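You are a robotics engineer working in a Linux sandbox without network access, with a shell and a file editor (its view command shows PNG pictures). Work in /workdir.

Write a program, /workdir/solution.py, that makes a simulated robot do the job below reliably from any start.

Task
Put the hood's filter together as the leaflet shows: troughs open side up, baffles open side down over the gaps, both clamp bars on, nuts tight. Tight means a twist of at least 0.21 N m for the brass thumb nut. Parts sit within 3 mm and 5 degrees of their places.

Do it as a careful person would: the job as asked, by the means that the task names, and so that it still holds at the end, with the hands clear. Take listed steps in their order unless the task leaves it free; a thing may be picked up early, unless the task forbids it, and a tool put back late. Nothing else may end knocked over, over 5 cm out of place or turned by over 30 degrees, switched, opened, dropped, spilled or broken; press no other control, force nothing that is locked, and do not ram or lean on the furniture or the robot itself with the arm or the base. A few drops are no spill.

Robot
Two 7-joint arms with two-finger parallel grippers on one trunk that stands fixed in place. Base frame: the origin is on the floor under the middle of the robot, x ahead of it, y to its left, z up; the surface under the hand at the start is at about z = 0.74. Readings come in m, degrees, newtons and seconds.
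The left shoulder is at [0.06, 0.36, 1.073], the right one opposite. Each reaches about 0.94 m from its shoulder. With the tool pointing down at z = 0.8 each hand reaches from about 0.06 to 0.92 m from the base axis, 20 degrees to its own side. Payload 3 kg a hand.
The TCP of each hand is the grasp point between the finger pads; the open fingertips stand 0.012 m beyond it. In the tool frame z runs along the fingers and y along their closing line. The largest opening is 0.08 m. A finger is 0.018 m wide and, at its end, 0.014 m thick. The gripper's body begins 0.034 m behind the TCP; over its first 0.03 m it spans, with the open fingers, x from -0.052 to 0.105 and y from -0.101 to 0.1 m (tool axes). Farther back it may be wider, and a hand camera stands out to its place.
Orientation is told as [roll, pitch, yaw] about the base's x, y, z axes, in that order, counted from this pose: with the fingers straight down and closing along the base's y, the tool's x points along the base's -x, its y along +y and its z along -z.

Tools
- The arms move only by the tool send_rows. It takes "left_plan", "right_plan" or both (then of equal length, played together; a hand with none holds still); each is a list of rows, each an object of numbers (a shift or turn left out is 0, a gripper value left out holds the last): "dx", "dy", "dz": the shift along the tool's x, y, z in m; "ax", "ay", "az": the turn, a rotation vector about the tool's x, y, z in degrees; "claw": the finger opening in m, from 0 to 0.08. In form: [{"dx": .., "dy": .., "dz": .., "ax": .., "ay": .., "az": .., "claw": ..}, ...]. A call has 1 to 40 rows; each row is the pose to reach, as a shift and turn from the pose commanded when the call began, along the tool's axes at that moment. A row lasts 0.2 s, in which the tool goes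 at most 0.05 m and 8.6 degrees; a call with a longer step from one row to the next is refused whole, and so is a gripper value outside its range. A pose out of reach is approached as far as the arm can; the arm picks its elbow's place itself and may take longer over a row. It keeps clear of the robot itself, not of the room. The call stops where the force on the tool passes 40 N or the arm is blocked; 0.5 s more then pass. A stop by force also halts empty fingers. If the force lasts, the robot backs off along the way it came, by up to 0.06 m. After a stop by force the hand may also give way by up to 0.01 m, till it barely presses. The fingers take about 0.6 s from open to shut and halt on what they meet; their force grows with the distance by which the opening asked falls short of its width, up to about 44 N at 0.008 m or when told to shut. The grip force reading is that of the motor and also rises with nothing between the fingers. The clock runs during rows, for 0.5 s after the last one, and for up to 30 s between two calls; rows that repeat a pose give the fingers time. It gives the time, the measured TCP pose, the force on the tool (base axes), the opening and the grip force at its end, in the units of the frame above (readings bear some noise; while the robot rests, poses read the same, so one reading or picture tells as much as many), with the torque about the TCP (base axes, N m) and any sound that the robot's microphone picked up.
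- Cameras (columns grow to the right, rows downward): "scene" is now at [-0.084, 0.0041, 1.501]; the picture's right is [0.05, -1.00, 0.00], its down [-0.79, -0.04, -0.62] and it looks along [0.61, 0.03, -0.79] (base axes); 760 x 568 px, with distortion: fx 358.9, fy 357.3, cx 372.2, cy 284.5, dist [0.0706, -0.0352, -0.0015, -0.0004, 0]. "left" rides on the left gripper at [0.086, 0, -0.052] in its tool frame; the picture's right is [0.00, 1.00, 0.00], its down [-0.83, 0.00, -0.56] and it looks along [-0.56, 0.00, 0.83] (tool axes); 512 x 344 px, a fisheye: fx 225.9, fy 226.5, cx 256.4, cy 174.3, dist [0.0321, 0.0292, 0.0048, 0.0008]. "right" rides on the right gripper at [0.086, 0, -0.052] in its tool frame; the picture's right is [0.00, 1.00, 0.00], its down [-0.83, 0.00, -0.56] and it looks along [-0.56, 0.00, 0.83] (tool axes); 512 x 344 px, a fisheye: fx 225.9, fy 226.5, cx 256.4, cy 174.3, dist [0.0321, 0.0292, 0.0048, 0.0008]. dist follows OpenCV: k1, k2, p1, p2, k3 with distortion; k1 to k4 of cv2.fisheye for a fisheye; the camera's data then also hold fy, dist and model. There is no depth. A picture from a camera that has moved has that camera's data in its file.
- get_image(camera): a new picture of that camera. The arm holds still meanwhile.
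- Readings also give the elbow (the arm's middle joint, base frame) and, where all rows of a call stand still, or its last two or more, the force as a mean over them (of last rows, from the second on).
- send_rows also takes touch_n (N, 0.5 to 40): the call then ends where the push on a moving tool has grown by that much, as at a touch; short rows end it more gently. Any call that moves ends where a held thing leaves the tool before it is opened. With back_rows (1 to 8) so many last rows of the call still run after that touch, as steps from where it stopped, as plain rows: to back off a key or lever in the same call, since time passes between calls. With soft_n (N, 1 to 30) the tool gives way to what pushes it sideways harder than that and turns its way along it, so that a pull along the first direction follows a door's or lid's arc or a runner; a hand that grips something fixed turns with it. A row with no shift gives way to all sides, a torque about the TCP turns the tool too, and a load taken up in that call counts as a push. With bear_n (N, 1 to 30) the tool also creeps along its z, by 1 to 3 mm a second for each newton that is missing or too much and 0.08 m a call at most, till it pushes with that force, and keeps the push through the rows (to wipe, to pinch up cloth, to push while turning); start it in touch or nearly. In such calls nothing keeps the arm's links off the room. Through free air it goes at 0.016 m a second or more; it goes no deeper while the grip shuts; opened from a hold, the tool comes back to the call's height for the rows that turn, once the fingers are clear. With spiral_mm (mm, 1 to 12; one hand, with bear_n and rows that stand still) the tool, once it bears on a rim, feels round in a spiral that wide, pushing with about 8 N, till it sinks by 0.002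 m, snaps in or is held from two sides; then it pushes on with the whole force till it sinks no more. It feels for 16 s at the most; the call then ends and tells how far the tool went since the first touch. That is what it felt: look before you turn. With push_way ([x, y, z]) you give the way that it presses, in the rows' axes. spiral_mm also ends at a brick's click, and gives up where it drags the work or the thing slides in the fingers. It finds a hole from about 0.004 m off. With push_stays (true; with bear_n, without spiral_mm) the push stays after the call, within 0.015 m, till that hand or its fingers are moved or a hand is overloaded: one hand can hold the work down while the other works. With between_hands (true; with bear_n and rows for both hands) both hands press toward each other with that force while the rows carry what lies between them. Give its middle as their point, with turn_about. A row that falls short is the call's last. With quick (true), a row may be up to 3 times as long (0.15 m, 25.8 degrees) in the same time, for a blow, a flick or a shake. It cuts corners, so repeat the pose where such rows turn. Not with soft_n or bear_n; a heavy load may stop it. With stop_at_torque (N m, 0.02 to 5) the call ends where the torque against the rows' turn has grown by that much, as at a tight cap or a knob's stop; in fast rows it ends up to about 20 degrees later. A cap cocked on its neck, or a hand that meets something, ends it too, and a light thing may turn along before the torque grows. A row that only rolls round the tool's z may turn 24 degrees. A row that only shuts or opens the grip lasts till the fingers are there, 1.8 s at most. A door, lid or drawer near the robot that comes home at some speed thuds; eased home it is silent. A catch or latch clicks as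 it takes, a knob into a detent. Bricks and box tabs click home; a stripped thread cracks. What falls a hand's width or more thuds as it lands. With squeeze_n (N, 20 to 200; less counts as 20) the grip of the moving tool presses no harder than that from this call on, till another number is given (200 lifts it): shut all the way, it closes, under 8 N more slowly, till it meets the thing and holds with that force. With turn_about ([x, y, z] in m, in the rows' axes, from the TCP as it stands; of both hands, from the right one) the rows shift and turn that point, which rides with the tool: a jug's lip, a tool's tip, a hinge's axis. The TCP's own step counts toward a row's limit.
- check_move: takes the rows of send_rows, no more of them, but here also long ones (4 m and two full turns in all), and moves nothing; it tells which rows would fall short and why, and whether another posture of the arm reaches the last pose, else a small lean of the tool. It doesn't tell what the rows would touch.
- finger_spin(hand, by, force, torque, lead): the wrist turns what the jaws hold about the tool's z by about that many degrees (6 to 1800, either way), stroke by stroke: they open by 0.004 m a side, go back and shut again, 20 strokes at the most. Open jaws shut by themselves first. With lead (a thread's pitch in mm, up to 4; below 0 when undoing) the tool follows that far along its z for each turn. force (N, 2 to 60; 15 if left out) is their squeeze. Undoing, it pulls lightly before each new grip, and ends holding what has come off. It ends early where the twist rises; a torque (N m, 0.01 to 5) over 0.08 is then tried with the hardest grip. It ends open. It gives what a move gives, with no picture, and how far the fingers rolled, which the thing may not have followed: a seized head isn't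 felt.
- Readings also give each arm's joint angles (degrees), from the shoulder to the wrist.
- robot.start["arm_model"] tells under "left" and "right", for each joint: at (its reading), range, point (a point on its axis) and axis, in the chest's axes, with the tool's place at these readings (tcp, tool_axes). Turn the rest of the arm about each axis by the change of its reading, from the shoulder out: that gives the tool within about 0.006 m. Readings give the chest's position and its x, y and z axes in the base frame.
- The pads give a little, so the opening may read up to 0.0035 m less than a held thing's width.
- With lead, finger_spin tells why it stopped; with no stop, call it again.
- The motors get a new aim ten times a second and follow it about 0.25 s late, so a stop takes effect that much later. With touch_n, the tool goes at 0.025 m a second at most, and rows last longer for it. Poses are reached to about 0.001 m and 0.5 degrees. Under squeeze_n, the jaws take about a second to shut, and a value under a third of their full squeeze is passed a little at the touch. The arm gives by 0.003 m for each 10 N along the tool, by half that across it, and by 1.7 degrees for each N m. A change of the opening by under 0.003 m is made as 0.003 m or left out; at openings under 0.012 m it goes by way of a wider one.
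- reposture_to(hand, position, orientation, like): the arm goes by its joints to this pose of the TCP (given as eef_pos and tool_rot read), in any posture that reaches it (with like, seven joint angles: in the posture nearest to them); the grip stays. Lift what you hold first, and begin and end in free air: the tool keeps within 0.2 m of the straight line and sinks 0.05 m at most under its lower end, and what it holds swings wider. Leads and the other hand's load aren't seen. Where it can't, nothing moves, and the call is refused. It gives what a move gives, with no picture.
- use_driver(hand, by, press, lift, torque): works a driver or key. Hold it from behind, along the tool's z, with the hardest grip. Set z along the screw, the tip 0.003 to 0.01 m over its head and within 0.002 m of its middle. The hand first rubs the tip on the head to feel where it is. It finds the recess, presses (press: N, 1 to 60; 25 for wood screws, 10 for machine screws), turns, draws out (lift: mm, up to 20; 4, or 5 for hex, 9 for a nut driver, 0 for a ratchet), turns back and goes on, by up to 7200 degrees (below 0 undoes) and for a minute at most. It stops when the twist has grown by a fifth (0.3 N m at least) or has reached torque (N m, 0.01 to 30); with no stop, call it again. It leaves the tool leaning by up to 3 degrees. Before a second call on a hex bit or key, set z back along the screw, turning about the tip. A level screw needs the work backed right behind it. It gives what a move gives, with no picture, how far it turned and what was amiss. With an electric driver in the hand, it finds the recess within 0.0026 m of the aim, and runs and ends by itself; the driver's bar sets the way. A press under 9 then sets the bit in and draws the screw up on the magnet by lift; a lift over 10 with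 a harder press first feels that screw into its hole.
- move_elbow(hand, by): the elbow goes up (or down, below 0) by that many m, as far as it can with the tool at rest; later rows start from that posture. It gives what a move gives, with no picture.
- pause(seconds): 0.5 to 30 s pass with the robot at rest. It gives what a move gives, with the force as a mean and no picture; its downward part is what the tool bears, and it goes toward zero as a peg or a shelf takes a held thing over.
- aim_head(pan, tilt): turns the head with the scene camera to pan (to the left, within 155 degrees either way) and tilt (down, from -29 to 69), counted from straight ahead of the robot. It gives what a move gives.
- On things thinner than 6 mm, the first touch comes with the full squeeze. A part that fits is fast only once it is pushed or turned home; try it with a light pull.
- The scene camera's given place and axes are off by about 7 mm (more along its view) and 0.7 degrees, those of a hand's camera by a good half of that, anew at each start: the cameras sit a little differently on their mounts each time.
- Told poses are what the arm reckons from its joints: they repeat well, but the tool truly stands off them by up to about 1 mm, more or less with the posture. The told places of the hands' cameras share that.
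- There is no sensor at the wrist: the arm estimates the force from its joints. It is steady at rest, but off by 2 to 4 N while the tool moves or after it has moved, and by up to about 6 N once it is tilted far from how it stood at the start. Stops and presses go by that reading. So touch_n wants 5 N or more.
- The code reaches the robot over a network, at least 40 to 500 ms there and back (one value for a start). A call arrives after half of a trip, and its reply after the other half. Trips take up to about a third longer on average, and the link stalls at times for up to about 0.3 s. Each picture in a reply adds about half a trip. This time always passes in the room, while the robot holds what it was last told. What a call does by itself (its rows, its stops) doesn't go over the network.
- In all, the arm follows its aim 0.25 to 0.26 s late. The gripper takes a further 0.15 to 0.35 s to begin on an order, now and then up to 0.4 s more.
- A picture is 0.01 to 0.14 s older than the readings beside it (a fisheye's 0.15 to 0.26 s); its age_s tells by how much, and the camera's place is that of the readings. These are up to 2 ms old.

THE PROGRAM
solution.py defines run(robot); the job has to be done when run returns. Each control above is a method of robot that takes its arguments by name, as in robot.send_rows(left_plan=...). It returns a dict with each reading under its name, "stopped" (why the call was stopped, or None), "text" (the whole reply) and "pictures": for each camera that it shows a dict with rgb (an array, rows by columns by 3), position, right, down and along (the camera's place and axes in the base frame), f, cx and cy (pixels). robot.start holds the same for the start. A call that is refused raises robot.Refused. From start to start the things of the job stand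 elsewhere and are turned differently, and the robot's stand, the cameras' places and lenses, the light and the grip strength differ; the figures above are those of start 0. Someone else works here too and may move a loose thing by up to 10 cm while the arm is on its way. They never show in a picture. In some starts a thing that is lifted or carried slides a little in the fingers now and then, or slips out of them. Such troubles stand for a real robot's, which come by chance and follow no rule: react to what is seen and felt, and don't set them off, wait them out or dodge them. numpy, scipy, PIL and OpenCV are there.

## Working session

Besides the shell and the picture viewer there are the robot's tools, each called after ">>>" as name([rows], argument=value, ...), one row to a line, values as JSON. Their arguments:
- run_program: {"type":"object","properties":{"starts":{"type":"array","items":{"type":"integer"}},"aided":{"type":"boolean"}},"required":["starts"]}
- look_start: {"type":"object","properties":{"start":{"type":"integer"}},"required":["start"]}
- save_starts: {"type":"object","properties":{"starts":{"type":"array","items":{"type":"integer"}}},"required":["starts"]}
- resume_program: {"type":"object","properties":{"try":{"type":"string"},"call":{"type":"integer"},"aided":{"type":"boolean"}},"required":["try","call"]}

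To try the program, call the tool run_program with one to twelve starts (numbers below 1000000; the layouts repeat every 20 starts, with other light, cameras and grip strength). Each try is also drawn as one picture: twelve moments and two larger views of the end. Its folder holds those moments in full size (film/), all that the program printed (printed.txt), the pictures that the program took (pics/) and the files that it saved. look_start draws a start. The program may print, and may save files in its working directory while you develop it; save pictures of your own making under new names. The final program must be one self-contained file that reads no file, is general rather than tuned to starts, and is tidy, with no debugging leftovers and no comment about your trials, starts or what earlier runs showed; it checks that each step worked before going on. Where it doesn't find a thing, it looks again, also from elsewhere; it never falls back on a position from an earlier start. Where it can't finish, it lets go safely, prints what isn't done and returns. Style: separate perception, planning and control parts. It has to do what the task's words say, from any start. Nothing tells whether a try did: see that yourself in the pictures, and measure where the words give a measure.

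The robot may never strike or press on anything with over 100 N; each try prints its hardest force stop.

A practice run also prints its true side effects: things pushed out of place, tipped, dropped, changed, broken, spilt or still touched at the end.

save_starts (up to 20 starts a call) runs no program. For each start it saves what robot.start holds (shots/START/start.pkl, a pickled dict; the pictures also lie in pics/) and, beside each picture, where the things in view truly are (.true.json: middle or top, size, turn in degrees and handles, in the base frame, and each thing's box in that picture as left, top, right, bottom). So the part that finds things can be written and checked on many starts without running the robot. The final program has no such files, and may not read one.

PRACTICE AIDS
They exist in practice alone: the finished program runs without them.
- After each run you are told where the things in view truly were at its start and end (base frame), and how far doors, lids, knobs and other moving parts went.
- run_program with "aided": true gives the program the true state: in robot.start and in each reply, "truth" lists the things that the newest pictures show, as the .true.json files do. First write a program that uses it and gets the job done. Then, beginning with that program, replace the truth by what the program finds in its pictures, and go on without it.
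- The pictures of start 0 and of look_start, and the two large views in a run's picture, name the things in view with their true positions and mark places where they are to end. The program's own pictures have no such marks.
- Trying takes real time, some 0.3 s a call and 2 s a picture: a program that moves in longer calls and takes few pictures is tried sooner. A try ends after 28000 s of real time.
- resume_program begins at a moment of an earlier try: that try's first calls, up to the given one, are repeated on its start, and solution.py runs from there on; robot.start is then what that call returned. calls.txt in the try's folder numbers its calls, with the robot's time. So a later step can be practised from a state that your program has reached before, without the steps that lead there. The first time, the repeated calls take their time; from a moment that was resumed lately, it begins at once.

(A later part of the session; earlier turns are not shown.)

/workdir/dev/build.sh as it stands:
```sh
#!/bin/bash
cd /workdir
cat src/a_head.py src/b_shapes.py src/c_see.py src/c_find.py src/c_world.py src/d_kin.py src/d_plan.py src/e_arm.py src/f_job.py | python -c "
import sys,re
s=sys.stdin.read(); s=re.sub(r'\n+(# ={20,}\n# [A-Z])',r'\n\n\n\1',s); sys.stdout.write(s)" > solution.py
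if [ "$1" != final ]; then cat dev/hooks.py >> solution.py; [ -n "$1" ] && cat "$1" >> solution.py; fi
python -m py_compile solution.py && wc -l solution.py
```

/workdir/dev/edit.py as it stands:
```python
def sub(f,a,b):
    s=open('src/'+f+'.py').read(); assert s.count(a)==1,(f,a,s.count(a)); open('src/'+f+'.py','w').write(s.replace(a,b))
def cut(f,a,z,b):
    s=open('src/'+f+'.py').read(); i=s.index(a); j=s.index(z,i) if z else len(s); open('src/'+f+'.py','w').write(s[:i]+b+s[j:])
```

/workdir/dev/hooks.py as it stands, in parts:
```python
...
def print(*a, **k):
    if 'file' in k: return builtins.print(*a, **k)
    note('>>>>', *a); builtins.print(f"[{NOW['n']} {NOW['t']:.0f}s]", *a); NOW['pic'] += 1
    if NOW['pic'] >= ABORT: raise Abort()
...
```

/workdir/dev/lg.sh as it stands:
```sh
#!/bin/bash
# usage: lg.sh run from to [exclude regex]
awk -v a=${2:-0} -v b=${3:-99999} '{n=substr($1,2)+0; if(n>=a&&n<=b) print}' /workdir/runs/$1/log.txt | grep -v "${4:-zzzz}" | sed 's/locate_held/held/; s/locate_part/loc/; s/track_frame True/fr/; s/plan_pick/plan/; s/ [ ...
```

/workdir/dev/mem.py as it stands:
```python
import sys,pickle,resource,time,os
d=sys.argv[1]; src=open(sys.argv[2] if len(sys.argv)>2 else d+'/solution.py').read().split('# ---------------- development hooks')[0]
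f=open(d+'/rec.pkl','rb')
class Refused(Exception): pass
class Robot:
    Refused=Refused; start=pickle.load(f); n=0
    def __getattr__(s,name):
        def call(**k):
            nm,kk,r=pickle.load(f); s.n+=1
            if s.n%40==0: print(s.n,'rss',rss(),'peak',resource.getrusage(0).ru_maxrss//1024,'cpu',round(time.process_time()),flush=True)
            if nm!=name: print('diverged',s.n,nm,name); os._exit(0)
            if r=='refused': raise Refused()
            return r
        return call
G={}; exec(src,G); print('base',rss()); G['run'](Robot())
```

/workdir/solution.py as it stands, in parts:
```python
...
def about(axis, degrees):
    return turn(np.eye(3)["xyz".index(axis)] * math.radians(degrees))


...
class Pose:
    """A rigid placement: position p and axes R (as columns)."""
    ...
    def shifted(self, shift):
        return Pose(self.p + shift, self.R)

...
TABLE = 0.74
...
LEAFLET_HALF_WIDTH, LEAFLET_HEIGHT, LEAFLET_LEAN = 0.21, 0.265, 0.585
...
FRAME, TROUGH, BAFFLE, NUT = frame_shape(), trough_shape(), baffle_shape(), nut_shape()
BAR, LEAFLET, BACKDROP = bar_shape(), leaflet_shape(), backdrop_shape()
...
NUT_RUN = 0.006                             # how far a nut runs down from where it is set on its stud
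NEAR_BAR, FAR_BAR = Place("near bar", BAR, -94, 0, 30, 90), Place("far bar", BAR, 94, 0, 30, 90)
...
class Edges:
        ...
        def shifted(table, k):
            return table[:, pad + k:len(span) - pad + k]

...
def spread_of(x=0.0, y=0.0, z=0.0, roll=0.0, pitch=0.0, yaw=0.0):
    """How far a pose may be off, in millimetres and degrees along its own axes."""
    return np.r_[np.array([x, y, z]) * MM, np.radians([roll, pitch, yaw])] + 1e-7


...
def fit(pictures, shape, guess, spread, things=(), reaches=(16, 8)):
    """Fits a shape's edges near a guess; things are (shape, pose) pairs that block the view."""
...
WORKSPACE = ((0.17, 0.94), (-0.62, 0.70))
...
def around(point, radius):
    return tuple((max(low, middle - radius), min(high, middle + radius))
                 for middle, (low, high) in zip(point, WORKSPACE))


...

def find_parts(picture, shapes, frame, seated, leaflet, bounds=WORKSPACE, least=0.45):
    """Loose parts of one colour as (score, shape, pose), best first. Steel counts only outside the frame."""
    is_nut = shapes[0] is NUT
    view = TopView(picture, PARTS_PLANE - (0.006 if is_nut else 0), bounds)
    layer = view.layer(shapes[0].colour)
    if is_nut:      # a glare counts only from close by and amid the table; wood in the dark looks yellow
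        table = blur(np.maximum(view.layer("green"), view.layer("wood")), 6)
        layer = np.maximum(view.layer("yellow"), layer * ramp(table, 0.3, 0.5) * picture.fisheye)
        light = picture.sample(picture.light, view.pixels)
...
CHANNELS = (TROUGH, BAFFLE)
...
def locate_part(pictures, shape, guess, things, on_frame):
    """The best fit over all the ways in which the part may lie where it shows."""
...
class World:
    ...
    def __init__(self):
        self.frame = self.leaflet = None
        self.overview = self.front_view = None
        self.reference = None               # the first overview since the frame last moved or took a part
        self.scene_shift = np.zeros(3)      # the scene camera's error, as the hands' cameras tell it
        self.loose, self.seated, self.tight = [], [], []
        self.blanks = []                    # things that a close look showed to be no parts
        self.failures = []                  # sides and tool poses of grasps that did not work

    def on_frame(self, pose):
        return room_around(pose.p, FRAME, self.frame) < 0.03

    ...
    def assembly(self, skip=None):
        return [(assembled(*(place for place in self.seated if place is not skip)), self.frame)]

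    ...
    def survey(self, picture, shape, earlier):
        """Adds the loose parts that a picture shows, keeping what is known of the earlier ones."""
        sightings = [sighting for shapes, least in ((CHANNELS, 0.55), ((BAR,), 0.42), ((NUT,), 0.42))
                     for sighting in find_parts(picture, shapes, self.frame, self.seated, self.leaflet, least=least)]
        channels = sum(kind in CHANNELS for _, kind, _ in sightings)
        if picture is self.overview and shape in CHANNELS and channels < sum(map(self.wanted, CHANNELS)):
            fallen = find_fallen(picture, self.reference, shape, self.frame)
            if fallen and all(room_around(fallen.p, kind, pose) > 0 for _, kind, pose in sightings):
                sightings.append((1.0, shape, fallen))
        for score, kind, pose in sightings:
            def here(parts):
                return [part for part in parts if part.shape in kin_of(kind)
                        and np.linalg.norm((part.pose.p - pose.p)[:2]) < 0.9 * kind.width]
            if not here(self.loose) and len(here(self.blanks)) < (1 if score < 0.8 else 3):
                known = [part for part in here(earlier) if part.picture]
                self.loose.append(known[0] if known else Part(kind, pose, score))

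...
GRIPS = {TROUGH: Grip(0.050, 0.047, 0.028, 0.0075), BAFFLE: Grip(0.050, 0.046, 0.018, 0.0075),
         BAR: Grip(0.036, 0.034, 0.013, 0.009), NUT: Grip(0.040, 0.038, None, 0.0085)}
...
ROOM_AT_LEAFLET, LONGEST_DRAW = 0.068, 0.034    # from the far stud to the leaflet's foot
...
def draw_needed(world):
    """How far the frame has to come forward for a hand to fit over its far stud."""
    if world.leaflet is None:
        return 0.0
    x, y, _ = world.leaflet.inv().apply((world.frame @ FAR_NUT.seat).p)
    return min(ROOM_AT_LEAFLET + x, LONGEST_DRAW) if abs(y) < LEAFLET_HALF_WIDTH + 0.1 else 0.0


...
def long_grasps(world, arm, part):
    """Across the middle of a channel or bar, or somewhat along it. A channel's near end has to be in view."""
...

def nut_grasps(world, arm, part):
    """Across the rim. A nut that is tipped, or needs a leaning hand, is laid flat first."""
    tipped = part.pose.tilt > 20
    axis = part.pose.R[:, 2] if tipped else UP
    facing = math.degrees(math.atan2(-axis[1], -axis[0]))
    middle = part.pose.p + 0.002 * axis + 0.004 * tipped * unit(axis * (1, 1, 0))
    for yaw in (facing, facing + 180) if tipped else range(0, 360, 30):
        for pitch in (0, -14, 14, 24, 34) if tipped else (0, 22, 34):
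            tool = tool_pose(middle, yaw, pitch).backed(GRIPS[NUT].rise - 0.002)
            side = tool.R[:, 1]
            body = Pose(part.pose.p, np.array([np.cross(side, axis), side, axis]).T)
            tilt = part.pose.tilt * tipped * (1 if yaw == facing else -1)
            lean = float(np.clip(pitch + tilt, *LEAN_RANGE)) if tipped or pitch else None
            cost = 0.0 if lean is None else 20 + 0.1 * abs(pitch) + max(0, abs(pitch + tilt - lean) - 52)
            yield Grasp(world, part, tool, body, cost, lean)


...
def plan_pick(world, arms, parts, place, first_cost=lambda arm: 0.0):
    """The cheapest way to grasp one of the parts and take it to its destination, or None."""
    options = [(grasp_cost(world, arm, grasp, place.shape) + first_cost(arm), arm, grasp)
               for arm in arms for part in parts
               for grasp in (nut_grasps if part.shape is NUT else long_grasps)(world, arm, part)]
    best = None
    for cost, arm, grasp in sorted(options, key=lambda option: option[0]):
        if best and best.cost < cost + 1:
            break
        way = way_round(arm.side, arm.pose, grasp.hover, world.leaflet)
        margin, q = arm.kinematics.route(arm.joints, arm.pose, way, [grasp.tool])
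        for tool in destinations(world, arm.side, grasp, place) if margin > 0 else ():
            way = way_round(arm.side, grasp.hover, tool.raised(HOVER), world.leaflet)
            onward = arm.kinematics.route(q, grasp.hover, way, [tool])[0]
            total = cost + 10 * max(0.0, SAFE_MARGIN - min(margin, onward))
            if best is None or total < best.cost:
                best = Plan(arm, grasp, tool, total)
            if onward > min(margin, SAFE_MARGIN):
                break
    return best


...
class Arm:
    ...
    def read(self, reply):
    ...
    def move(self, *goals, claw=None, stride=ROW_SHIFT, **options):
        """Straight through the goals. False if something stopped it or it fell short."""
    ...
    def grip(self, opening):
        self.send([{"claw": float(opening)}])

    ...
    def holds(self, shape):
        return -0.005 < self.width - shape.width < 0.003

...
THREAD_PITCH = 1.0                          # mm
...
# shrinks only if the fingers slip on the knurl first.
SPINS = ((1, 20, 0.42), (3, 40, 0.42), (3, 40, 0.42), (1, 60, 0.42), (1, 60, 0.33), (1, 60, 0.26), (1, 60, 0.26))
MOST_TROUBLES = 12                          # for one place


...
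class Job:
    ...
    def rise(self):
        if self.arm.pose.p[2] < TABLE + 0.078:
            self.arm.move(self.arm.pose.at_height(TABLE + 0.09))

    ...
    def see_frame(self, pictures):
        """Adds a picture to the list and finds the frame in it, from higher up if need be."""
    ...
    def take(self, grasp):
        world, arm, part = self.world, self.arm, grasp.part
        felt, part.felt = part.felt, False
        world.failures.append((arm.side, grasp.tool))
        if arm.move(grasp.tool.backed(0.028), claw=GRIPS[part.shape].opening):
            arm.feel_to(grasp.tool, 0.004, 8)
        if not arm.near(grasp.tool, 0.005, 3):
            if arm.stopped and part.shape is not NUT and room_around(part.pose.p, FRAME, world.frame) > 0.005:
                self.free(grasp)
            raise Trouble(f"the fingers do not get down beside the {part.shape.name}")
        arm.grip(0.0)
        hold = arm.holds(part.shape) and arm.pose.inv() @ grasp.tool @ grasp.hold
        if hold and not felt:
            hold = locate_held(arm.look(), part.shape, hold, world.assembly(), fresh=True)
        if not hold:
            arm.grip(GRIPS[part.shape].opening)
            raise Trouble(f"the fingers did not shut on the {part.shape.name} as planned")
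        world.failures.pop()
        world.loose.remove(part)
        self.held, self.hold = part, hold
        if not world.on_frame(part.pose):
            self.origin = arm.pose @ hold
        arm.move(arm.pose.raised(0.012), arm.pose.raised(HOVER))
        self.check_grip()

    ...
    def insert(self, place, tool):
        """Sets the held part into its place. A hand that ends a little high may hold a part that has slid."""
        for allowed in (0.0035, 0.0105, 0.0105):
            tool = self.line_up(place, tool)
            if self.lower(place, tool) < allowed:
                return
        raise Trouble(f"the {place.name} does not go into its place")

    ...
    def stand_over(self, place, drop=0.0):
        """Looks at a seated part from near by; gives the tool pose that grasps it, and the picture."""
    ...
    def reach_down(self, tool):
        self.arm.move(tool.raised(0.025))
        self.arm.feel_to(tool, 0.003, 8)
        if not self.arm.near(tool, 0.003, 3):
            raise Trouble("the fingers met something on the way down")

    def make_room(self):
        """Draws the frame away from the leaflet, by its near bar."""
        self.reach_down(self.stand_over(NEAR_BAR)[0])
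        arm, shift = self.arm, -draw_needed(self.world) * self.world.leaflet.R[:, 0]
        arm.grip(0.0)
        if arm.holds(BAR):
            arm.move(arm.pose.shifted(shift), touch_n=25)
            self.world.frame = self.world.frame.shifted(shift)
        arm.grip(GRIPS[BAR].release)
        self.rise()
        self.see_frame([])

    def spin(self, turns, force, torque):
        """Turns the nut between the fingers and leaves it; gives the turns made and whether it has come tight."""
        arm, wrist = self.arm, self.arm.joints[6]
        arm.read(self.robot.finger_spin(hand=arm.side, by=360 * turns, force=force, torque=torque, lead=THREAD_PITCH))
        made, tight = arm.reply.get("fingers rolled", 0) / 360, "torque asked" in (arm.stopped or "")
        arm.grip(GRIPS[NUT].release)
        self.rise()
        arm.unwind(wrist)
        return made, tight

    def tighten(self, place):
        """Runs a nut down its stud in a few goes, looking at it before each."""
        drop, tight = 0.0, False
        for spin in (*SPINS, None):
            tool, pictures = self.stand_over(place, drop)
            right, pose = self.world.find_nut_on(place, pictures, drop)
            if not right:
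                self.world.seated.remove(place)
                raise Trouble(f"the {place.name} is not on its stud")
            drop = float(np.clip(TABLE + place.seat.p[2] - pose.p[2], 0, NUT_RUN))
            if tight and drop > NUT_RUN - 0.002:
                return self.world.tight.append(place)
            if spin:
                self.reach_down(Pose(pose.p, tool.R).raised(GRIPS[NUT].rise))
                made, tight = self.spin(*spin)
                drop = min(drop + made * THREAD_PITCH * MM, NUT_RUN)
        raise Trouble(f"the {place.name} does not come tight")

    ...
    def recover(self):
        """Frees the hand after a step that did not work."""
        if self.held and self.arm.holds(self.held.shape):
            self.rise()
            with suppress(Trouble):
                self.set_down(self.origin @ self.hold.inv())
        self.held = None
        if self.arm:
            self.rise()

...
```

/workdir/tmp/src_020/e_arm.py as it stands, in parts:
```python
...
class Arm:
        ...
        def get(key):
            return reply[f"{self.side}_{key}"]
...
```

```bash
cd /workdir; sort -k4 -n tmp/mem.log | tail -1; W=170 dev/lg.sh 020_start46 335 480 'fr n\|grip .038' | cut -c1-170 | head -70
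```

```text
10:41:49 Mem: 3984 2221 1614 13 394 1763
[338] loc nut n1 (380.6,377.2,759.0|.0,.0,-.0) sup .78|.78|.82/75 err 1.6,1.2,.0 /41.0 T0,759
[338] plan left nut (380.6,377.2,767.5|.0,.0,-60.0) cost 0/6 lean None to (690.0,94.7,796.3|-.2,.3,2.1)
[341] loc nut n2 (380.7,377.7,759.0|.0,.0,.2) sup .70|.67|.74/74 err 1.7,1.7,.0 /41.2 T0,759
[341] plan left nut (380.7,377.7,767.5|.0,.0,-60.0) cost 0/4 lean None to (690.0,94.7,796.3|.2,-.3,-177.9)
[348] grip .0 -> .0272 at (381.3,377.4,767.7|.2,.3,-60.0)
[350] held nut (-1.3,.9,8.0|.2,-.2,-.0) err 2.7,.7,.8 /-20.0 T0,759 sup .67|.67|.65/78,.67|.67|.65/78
[356] fr n1 (597.0,93.0,742.5|.1,-.2,2.4) sup .73|.73|.70/431 err 1.0,-.0,2.5 /-.6 T0,761
[356] held nut (-1.7,.8,8.1|.2,-.1,-.0) err -.2,-.5,1.5 /-19.9 T1,846 sup .70|.70|.71/78,.70|.70|.70/78
[359] fr n2 (597.0,93.0,742.7|.0,-.2,2.5) sup .72|.72|.69/425 err 1.0,-.0,2.7 /-.5 T0,761
[359] held nut (-1.7,.8,8.1|.2,-.0,-.0) err .1,-.1,2.2 /-19.4 T0,813 sup .70|.70|.67/78,.70|.70|.67/78
[363]    send_rows the left tool went since the first touch: [.0004, .0011, -.0012]
[363] lower far nut -2.1 rest (.2,-.7,2.1,-.3,-.1,-.9) w .0272 F [1.2, -.8, 4.4]
[364] grip .038 -> .0381 at (692.6,98.6,796.0|.5,.1,-176.6)
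[365] ==== far nut
[372] fr n1 (598.3,94.7,741.2|.1,-.6,2.2) sup .74|.74|.70/316 err 2.3,1.7,1.2 /-.8 T0,761
[376] fr n2 (597.6,95.5,741.4|-.2,-.8,2.0) sup .76|.78|.74/303 err 1.6,2.5,1.4 /-1.0 T0,761
[376] find_nut_on far nut True (-.7,.3,.5,1.7,1.5,-.0) drop .0 sup .63|.66|.62/77 err 1.2,1.2,3.1 /-18.0 T0,787
[379]    finger_spin fingers rolled: 360.0 / strokes: 3
[380] grip .038 -> .0386 at (690.5,99.8,796.5|.2,.3,-178.6)
[387] fr n1 (598.2,95.2,741.3|.1,-.7,2.4) sup .77|.77|.73/299 err 2.2,1.2,1.3 /-.6 T0,761
[391] fr n2 (597.8,95.2,741.3|.1,-.9,2.5) sup .77|.79|.75/295 err 1.8,1.2,1.3 /-.5 T0,761
[391] find_nut_on far nut True (-.2,.8,-.8,.4,1.6,.0) drop 1.0 sup .66|.69|.67/77 err .8,.9,2.9 /-17.5 T0,786
[394]    finger_spin fingers rolled: 1080.0 / strokes: 7
[395] grip .038 -> .0381 at (690.9,100.3,793.6|-.9,-.5,-177.5)
[402] fr n1 (598.4,95.6,741.4|.1,-.7,2.5) sup .75|.75|.71/301 err 2.4,1.6,1.4 /-.5 T0,761
[406] fr n2 (597.6,96.3,741.5|-.1,-.8,2.4) sup .75|.77|.72/295 err 1.6,2.3,1.5 /-.6 T0,761
[406] find_nut_on far nut True (-.7,.4,-3.3,2.0,1.7,.0) drop 3.0 sup .66|.68|.66/77 err .1,.6,3.5 /-18.6 T0,783
[409]    finger_spin fingers rolled: 784.0 / strokes: 7 / stopped: the twist at the wrist rose to the torque asked for
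[410] grip .038 -> .0381 at (690.6,100.7,791.1|-.2,.2,-82.0)
[416] fr n1 (598.0,96.6,741.4|.0,-.6,2.8) sup .77|.77|.72/298 err 2.0,1.6,1.4 /-.2 T0,761
[420] fr n2 (597.5,96.6,741.3|.1,-.7,2.9) sup .76|.78|.72/294 err 1.5,1.6,1.3 /-.1 T0,761
[420] find_nut_on far nut True (-1.2,.1,-5.0,-.8,1.2,-.0) drop 2.6 sup .64|.66|.63/78 err .7,.3,3.5 /-41.1 T0,781
[423]    finger_spin fingers rolled: 12.0 / strokes: 2 / stopped: the twist at the wrist rose to the torque asked for
[424] grip .038 -> .0381 at (689.4,101.6,793.2|.0,-.1,-12.6)
[429] fr n1 (597.9,96.8,741.1|.0,-.6,3.0) sup .77|.77|.71/294 err 1.9,1.8,1.1 /-1.0 T0,761
[432] fr n2 (597.7,96.9,741.1|.0,-.8,3.0) sup .77|.78|.73/293 err 1.7,1.9,1.1 /-1.0 T0,761
[432] find_nut_on far nut True (-.4,.0,-5.7,-.1,1.1,.0) drop 2.5 sup .67|.69|.64/77 err 1.6,.8,2.7 /-41.0 T0,781
[435]    finger_spin fingers rolled: 12.0 / strokes: 2 / stopped: the twist at the wrist rose to the torque asked for
[436] grip .038 -> .0381 at (690.7,102.0,792.2|-.0,.1,-11.4)
[441] fr n1 (598.1,97.4,741.2|.1,-.6,3.2) sup .77|.77|.73/293 err 2.1,1.4,1.2 /-.8 T0,761
[444] fr n2 (597.3,98.0,741.3|-.2,-.8,3.0) sup .77|.79|.73/291 err 1.3,2.0,1.3 /-1.0 T0,761
[444] find_nut_on far nut True (-.7,-.3,-5.3,.2,1.8,-.0) drop 3.3 sup .67|.67|.65/77 err .9,.6,3.2 /-41.0 T0,781
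[447]    finger_spin fingers rolled: 2.0 / strokes: 2 / stopped: the twist at the wrist rose to the torque asked for
[448] grip .038 -> .0381 at (690.2,103.0,792.7|.0,.0,-9.3)
[453] fr n1 (598.0,97.6,741.1|.1,-.6,3.3) sup .76|.76|.70/299 err 2.0,1.6,1.1 /-.7 T0,761
[456] fr n2 (597.6,97.8,741.1|.1,-.8,3.3) sup .76|.79|.72/296 err 1.6,1.8,1.1 /-.7 T0,761
[456] find_nut_on far nut True (-.5,.1,-5.5,-.4,1.2,.0) drop 2.8 sup .65|.68|.63/77 err 1.4,1.2,2.9 /-40.7 T0,781
[459]    finger_spin fingers rolled: 2.0 / strokes: 2 / stopped: the twist at the wrist rose to the torque asked for
[460] grip .038 -> .0381 at (689.9,103.1,792.2|.0,.0,-9.0)
[465] fr n1 (598.0,97.9,741.3|.0,-.6,3.4) sup .76|.76|.70/291 err 2.0,1.9,1.3 /-.6 T0,761
[468] fr n2 (597.2,98.5,741.4|-.2,-.8,3.2) sup .78|.80|.73/289 err 1.2,2.5,1.4 /-.8 T0,761
[468] find_nut_on far nut True (-.7,-.4,-5.3,.1,1.8,.0) drop 3.1 sup .65|.67|.65/77 err .8,.5,3.3 /-41.8 T0,781
[468] >>>> Trying again: the far nut does not come tight.
[468] ==== far nut
[471] fr n1 (598.0,97.9,741.2|.1,-.6,3.4) sup .76|.76|.72/301 err 2.0,1.9,1.2 /-.6 T0,761
[474] fr n2 (597.2,98.7,741.3|-.2,-.8,3.2) sup .77|.80|.73/304 err 1.2,2.7,1.3 /-.8 T0,761
[474] find_nut_on far nut True (-.8,-.5,-5.2,-.9,1.2,-.0) drop .0 sup .67|.69|.63/78 err .6,.4,3.4 /-41.8 T0,781
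[477]    finger_spin fingers rolled: 263.0 / strokes: 4 / stopped: the twist at the wrist rose to the torque asked for
[478] grip .038 -> .0381 at (689.7,103.5,793.2|.1,.1,-83.0)
```

```bash
cd /workdir && grep -h calibrate runs/020_start46/log.txt | cut -c1-170; grep -h "feel_top" runs/020_start46/log.txt | cut -d' ' -f4- | tr '\n' ';'; echo; python - <<'E'
import re,glob,numpy as np
rows=[]
for f in sorted(glob.glob('runs/01[6-8]_*/log.txt')+glob.glob('runs/020_*/log.txt')):
    a=[]
    for l in open(f):
        m=re.search(r'find_nut_on (\w+) nut True \(([^)]*)\) drop.*err ([^ ]*) /.* T(\d+),(\d+)',l)
        if m:
            rel=eval(m[2]); err=eval(m[3]); a.append((rel[2]-(int(m[5])-787),err[2],err[0],err[1],rel[0],rel[1],int(m[5])))
    if a: rows+=a[:14]
r=np.array(rows); np.set_printoptions(precision=1,suppress=True)
print(len(r)); print('rel z err, abs z err, ex, ey, relx, rely'); 
for q in (0,1,10,50,90,99,100): print(q,np.percentile(r[:,:6],q,axis=0))
E
```

```text
[13 23s] calibrate mount (-6.1,2.0,-2.6|0.2,-0.0,0.0) frame (595.2,93.8,740.0|0.0,0.0,2.8) worst 1.3 sup [0.79, 0.85, 0.85] err 0.2,-0.2,-0.0 /-0.2 T0,761
[25 46s] calibrate mount (-3.1,2.5,-3.7|0.1,0.2,0.3) frame (595.4,92.7,740.0|0.0,0.0,2.3) worst 1.5 sup [0.82, 0.87, 0.88] err 0.4,-1.3,-0.0 /-0.7 T0,761
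trough 1 True excess -0.1;trough 2 True excess -0.2;trough 3 True excess -0.2;baffle 1 True excess 0.9;baffle 2 True excess 0.7;baffle 3 True excess 0.7;baffle 4 True excess 0.8;near bar True excess 0.6;far bar True excess 2.3;
276
rel z err, abs z err, ex, ey, relx, rely
0 [-1.4 -0.7 -1.8 -1.2 -1.8 -1.7]
1 [-1.  -0.2 -1.7 -1.  -1.5 -1.5]
10 [-0.5  0.3 -0.9 -0.6 -1.2 -0.6]
50 [ 0.1  0.9  0.1  0.1 -0.7  0.1]
90 [0.7 1.7 0.9 0.9 0.  0.6]
99 [1.  3.4 1.7 1.4 0.5 0.9]
100 [1.1 3.5 3.  1.6 0.8 1.3]
```

```bash
cd /workdir && python - <<'E'
import re,glob,numpy as np
rows=[]
for f in sorted(glob.glob('runs/01[6-8]_*/log.txt')+glob.glob('runs/020_*/log.txt')):
    z=None
    for l in open(f):
        m=re.search(r'track_frame True n\d \(([^|]*)\|',l)
        if m: z=eval(m[1])[2]-740
        m=re.search(r'lower (\w+) (\w+) (-?[\d.]+) rest',l)
        if m: low=float(m[3])
        m=re.search(r'feel_top (\w+) (\w+) (\w+) excess (\S+)',l)
        if m:
            k={'trough':0,'baffle':1}.get(m[1],2); rows.append((k,float(m[4]),z,low))
            if abs(float(m[4]))>1.7: print(f[5:-8],l.strip(),'frame z',round(z,1),'lower',low)
r=np.array(rows); np.set_printoptions(precision=2,suppress=True)
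for k in range(3):
    a=r[(r[:,0]==k)&(abs(r[:,1])<3)]; print(k,len(a),'excess',np.percentile(a[:,1],[0,5,50,95,100]),'sd',a[:,1].std().round(2),'rel sd',(a[:,1]-a[:,2]).std().round(2),'half',(a[:,1]-a[:,2]/2).std().round(2),'lower',np.percentile(a[:,3],[0,5,50,95,100]))
E
for s in 40 41 42 47 48 50 51 52 53 55 56; do echo $s $(grep -h finger_spin runs/020_start$s/log.txt | sed 's/.*rolled: \([0-9]*\)[^s]*strokes: [0-9]*/\1/; s/ \/ stopped: the twist.*/T/'); done
```

```text
017_start4 [94 183s] feel_top trough 1 True excess 2.0 frame z 0.2 lower 1.0
017_start4 [144 274s] feel_top trough 2 True excess 2.0 frame z 0.4 lower 0.5
017_start4 [388 695s] feel_top near bar True excess 2.1 frame z 0.7 lower 0.8
017_start7 [386 601s] feel_top far bar True excess 2.2 frame z 1.5 lower 0.9
018_start27 [169 280s] feel_top baffle 1 True excess 1.9 frame z -0.6 lower 0.9
020_start46 [326 507s] feel_top far bar True excess 2.3 frame z 1.3 lower 2.3
0 139 excess [-1.  -0.4  0.3  0.9  2. ] sd 0.44 rel sd 0.52 half 0.42 lower [-0.3  0.3  0.8  3.2  6.1]
1 168 excess [-0.1   0.23  0.8   1.3   1.9 ] sd 0.32 rel sd 0.66 half 0.44 lower [-1.8 -0.2  0.9  2.4  3.1]
2 64 excess [-0.1   0.2   0.75  1.67  2.3 ] sd 0.46 rel sd 0.42 half 0.4 lower [0.1  0.22 0.9  1.78 2.4 ]
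40 360 1080 794T 360 1080 771T
41 360 1080 749T 360 1080 773T
42 360 1080 780T 1T 360 1080 769T
47 360 1080 1080 360 360 1T 360 1080 1070 360 360 61T
48 360 1080 800T 360 1080 789T
50 360 1080 779T 360 1080 793T
51 360 1080 732T 360 1080 779T
52 360 1080 1080 360 287T 360 1080 1080 360 360 1T
53 360 1080 769T 360 1080 787T
55 360 1080 1080 360 63T 360 1080 894 360 92T
56 360 1080 1080 360 360 11T 360 1080 1080 360 360 46T
```

```bash
cd /workdir && W=190 dev/lg.sh 020_start40 330 375 'fr n' | cut -c1-190; for s in 40 41 42 47 48 50 51 52 53 55 56; do echo $s $(grep -c "fell short" runs/020_start$s/log.txt) $(grep -c REFUSED runs/020_start$s/log.txt) $(grep -h "out of reach" runs/020_start$s/log.txt | sed 's/.*row [0-9]*: //; s/;.*//' | sort | uniq -c); done
```

```text
[334] take_overview (542.2,27.0,740.8|.0,.4,5.1) leaf (155.1,-16.2,.2|.1,-.4,-11.3) draw 5
[334] survey nut0.91(.34,.44) nut0.86(.35,.39)
[334] plan left nut (342.1,441.3,768.0|.0,22.0,-30.0) cost 22/42 lean 22.0 to (470.0,397.2,769.0|.0,22.0,-30.0)
[337] loc nut n1 (333.6,444.5,752.6|8.9,17.6,131.5) sup .91|.91|.93/56 err .6,-3.5,-6.4 /-21.9 T0,759
[337] plan left nut (333.6,444.5,765.5|.0,.0,-30.0) cost 9/48 lean None to (636.2,35.4,800.1|.0,.4,5.1)
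[344] loc nut n2 (333.2,448.6,759.7|-.1,4.0,-95.0) sup .70|.65|.67/72 err .2,.6,.7 /23.0 T0,759
[344] plan left nut (333.2,448.6,768.2|.0,.0,-30.0) cost 0/47 lean None to (636.2,35.4,795.7|.0,.4,5.1)
[349]    send_rows left hand out of reach, approached as far as the arm can: row 1 (row 1: the arm would meet the robot's body; short by .013 m and .0 degrees)
[349] move fell short (.6,.3,-13.4,.3,.1,.1) {'claw': .04} q [59.0, -3.0, -86.0, 174.0, -27.0, 7.0, -30.0]
[349] >>>> Trying again: the fingers do not get down beside the nut.
[350] ==== far nut
[357] take_overview (542.2,27.0,740.8|.0,.4,5.1) leaf (155.1,-16.2,.2|.1,-.4,-11.3) draw 5
[357] survey nut0.92(.35,.39) nut1.00(.33,.45)
[357] plan left nut (335.4,447.4,768.0|.0,22.0,-30.0) cost 23/42 lean 22.0 to (470.0,402.6,769.0|.0,22.0,-30.0)
[360] loc nut n1 (334.5,445.4,753.7|11.3,12.3,169.1) sup .89|.89|.95/58 err 1.5,-2.6,-5.3 /15.9 T0,759
[360] plan left nut (338.6,443.0,767.5|.0,22.0,-30.0) cost 35/43 lean 22.0 to (470.0,398.7,769.0|.0,22.0,-30.0)
[363] loc nut n2 (333.6,448.3,759.0|.0,.0,167.9) sup .76|.78|.79/60 err .6,.3,.0 /15.9 T0,759
[363] plan left nut (336.0,446.9,767.9|.0,22.0,-30.0) cost 24/32 lean 22.0 to (470.0,402.2,769.0|.0,22.0,-30.0)
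[367] grip .0 -> .0269 at (336.2,446.8,767.2|.2,21.9,-30.2)
[369] held nut (-.9,.2,8.8|.3,-21.5,-.3) err 1.2,.3,-.3 /-2.0 T1,759 sup .66|.66|.61/74,.66|.66|.58/76
[374] grip .04 -> .0399 at (470.3,402.5,767.2|.2,22.0,-30.1)
[375] ==== far nut
40 1 0 1 the arm would meet the robot's body
41 0 0
42 0 0
47 1 1 1 the arm would meet the robot's body
48 1 0
50 0 0
51 0 0
52 2 0
53 1 1
55 0 0
56 2 0
```

```bash
cd /workdir && python - <<'E'
import sys; sys.path.insert(0,'dev')
from edit import *
sub('f_job','''            drop = float(np.clip(TABLE + place.seat.p[2] - pose.p[2], 0, NUT_RUN))
''','''            drop = float(np.clip((self.world.frame @ place.seat).p[2] - pose.p[2], 0, NUT_RUN))
''')
sub('f_job','''SPINS = ((1, 20, 0.42), (3, 40, 0.42), (3, 40, 0.42), (1, 60, 0.42), (1, 60, 0.33), (1, 60, 0.26), (1, 60, 0.26))
''','''SPINS = ((1, 20, 0.42), (3, 40, 0.42), (3, 40, 0.42), (1, 60, 0.42),
         (1, 60, 0.33), (1, 60, 0.27), (1, 60, 0.25), (1, 60, 0.23))
''')
sub('d_plan','''    return min(ROOM_AT_LEAFLET + x, LONGEST_DRAW) if abs(y) < LEAFLET_HALF_WIDTH + 0.1 else 0.0
''','''    if abs(y) > LEAFLET_HALF_WIDTH + 0.1:
        return 0.0
    return min(ROOM_AT_LEAFLET + x, LONGEST_DRAW - world.drawn)
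''')
sub('c_world','''        self.frame = self.leaflet = None
''','''        self.frame = self.leaflet = None
        self.drawn = 0.0                    # how far the frame has been drawn away from the leaflet
''')
cut('f_job','    def make_room','    def spin','''    def make_room(self):
        """Draws the frame away from the leaflet, by its near bar."""
        self.reach_down(self.stand_over(NEAR_BAR)[0])
        world, arm, start = self.world, self.arm, self.arm.pose
        arm.grip(0.0)
        if arm.holds(BAR):
            arm.move(start.shifted(-draw_needed(world) * world.leaflet.R[:, 0]), touch_n=25)
            shift = (arm.pose.p - start.p) * (1, 1, 0)
            world.frame = world.frame.shifted(shift)
            world.drawn += np.linalg.norm(shift)
        arm.grip(GRIPS[BAR].release)
        self.rise()
        self.see_frame([])

''')
E
dev/build.sh final; awk 'length>115{print FILENAME":"FNR": "length}' solution.py | wc -l; awk 'length>120{print FNR": "$0}' solution.py; grep -il "crack" runs/0{17,18,20}*/log.txt; grep -h -i "sound\|heard" runs/020*/log.txt | cut -d']' -f2 | sort | uniq -c; python - <<'E'
import ast,re,collections
s=open('solution.py').read(); t=ast.parse(s)
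names=collections.Counter(re.findall(r'[A-Za-z_]\w*',re.sub(r'#.*|""".*?"""','',s,flags=0)))
print([n for n,c in names.items() if c==1 and any(isinstance(x,(ast.FunctionDef,ast.ClassDef)) and x.name==n or isinstance(x,ast.Name) and x.id==n and isinstance(x.ctx,ast.Store) or isinstance(x,ast.Attribute) and x.attr==n and isinstance(x.ctx,ast.Store) or isinstance(x,ast.alias) and x.name==n for x in ast.walk(t))])
for f in ast.walk(t):
    if isinstance(f,ast.FunctionDef):
        st={x.id for x in ast.walk(f) if isinstance(x,ast.Name) and isinstance(x.ctx,ast.Store)}|{a.arg for a in f.args.args}
        ld={x.id for x in ast.walk(f) if isinstance(x,ast.Name) and isinstance(x.ctx,ast.Load)}
        u=st-ld-{'_','self'}
        if u: print(f.name,u)
E
```

```text
1904 solution.py
4
['numpy', '__matmul__']
nut_grasps {'arm'}
```

```bash
cd /workdir && python - <<'E'
import sys; sys.path.insert(0,'dev')
from edit import *
sub('d_plan','def nut_grasps(world, arm, part):','def nut_grasps(world, part):')
sub('d_plan','(nut_grasps if part.shape is NUT else long_grasps)(world, arm, part)]','(nut_grasps(world, part) if part.shape is NUT else long_grasps(world, arm, part))]')
sub('f_job','''        if not world.on_frame(part.pose):
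            self.origin''','''        if not (self.origin and world.on_frame(part.pose)):
            self.origin''')
sub('f_job','''            with suppress(Trouble):
''','''            with suppress(Trouble, self.robot.Refused):
''')
E
dev/build.sh final; awk 'length>112{print FNR": "$0}' solution.py; grep -n -i "start[0-9]\|truth\|trial\|debug\|open(" solution.py; grep -n "#" solution.py | grep -v "====\|----" | wc -l
```

```text
1904 solution.py
282:             shape.box("blue", (x - 11.5, x + 11.5), (-131.1, 131.1), (26, 34), 4, edges="top foot", creases="top")
789:     return [(TABLE + shape.height / 2 + lift, about("y", pitch) @ about("x", roll), spread_of(6, 4, 3, 4, 2, 2.5))
804:         found = max(found, *(fit(pictures, shape, found.pose @ Pose((shift, 0, 0)), spread_of(6, 2, 2, 2, 1, 1), things)
816:     near, far = (fit([picture], shape, picture.tool @ hold, spread_of(x=x, z=z, pitch=pitch, **sideways), things)
882:             found = fit([self.front_view], LEAFLET, self.leaflet, spread_of(8, yaw=1.5), self.assembly(), (24, 8))
889:                      for sighting in find_parts(picture, shapes, self.frame, self.seated, self.leaflet, least=least)]
925:         hits = find_parts(pictures[-1], kin, self.frame, self.seated, self.leaflet, around(part.pose.p, 0.24), 0.3)
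930:                 fits = {shape: locate_part(pictures[first:], shape, guess, self.assembly(), self.on_frame(guess))
957:         for shape, pose in self.assembly() + [(other.shape, other.pose) for other in self.loose if other is not part]:
1265:             + 60 * max(0.0, arm.sign * (world.frame.p[1] - tool.p[1])) + 300 * max(0.0, 0.32 - to_other_shoulder)
1829:         """Turns the nut between the fingers and leaves it; gives the turns made and whether it has come tight."""
1831:         arm.read(self.robot.finger_spin(hand=arm.side, by=360 * turns, force=force, torque=torque, lead=THREAD_PITCH))
69
```

```bash
cd /workdir && python - <<'E'
import sys; sys.path.insert(0,'dev')
from edit import *
sub('b_shapes','''(-131.1, 131.1), (26, 34), 4, edges="top foot", creases="top")''','''(-131.1, 131.1), (26, 34), 4,
                      edges="top foot", creases="top")''')
sub('c_world','''    return [(TABLE + shape.height / 2 + lift, about("y", pitch) @ about("x", roll), spread_of(6, 4, 3, 4, 2, 2.5))
''','''    spread = spread_of(6, 4, 3, 4, 2, 2.5)
    return [(TABLE + shape.height / 2 + lift, about("y", pitch) @ about("x", roll), spread)
''')
sub('c_world','''        found = max(found, *(fit(pictures, shape, found.pose @ Pose((shift, 0, 0)), spread_of(6, 2, 2, 2, 1, 1), things)
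                             for shift in (-0.036, -0.018, 0.018, 0.036)), key=merit)
''','''        guesses = [found.pose @ Pose((shift, 0, 0)) for shift in (-0.036, -0.018, 0.018, 0.036)]
        fits = [fit(pictures, shape, each, spread_of(6, 2, 2, 2, 1, 1), things) for each in guesses]
        found = max(found, *fits, key=merit)
''')
sub('c_world','''    near, far = (fit([picture], shape, picture.tool @ hold, spread_of(x=x, z=z, pitch=pitch, **sideways), things)
''','''    guess = picture.tool @ hold
    near, far = (fit([picture], shape, guess, spread_of(x=x, z=z, pitch=pitch, **sideways), things)
''')
sub('c_world','''            found = fit([self.front_view], LEAFLET, self.leaflet, spread_of(8, yaw=1.5), self.assembly(), (24, 8))
''','''            spread = spread_of(8, yaw=1.5)
            found = fit([self.front_view], LEAFLET, self.leaflet, spread, self.assembly(), (24, 8))
''')
sub('c_world','''        sightings = [sighting for shapes, least in ((CHANNELS, 0.55), ((BAR,), 0.42), ((NUT,), 0.42))
                     for sighting in find_parts(picture, shapes, self.frame, self.seated, self.leaflet, least=least)]
''','''        sightings = []
        for shapes, least in ((CHANNELS, 0.55), ((BAR,), 0.42), ((NUT,), 0.42)):
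            sightings += find_parts(picture, shapes, self.frame, self.seated, self.leaflet, WORKSPACE, least)
''')
sub('c_find','leaflet, bounds=WORKSPACE, least=0.45):','leaflet, bounds, least):')
sub('c_world','''        hits = find_parts(pictures[-1], kin, self.frame, self.seated, self.leaflet, around(part.pose.p, 0.24), 0.3)
''','''        bounds = around(part.pose.p, 0.24)
        hits = find_parts(pictures[-1], kin, self.frame, self.seated, self.leaflet, bounds, 0.3)
''')
sub('c_world','''                fits = {shape: locate_part(pictures[first:], shape, guess, self.assembly(), self.on_frame(guess))
                        for shape in kin}
''','''                views = pictures[first:]
                fits = {shape: locate_part(views, shape, guess, self.assembly(), self.on_frame(guess))
                        for shape in kin}
''')
sub('c_world','''        for shape, pose in self.assembly() + [(other.shape, other.pose) for other in self.loose if other is not part]:
''','''        others = [(other.shape, other.pose) for other in self.loose if other is not part]
        for shape, pose in self.assembly() + others:
''')
sub('d_plan','''tool.p[1])) + 300 * max(0.0, 0.32''','''tool.p[1]))
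            + 300 * max(0.0, 0.32''')
sub('f_job','''"""Turns the nut between the fingers and leaves it; gives the turns made and whether it has come tight."""''','''"""Turns the nut and leaves it; gives the turns made and whether it has come tight."""''')
sub('f_job','''by=360 * turns, force=force, torque=torque, lead=THREAD_PITCH))''','''by=360 * turns, force=force, torque=torque,
                                        lead=THREAD_PITCH))''')
E
dev/build.sh final; awk 'length>112' solution.py | wc -l; sed -i 's/print(.diverged.,s.n,nm,name)/print("diverged",s.n,nm,name,flush=True)/' dev/mem.py; OMP_NUM_THREADS=1 python dev/mem.py runs/020_start41 solution.py | tail -3; rm -rf tmp/src_021; cp -r src tmp/src_021; cp solution.py tmp/final_021.py
```

```text
1915 solution.py
0
440 rss 190 peak 198 cpu 78
480 rss 183 peak 202 cpu 80
The filter is assembled.
```

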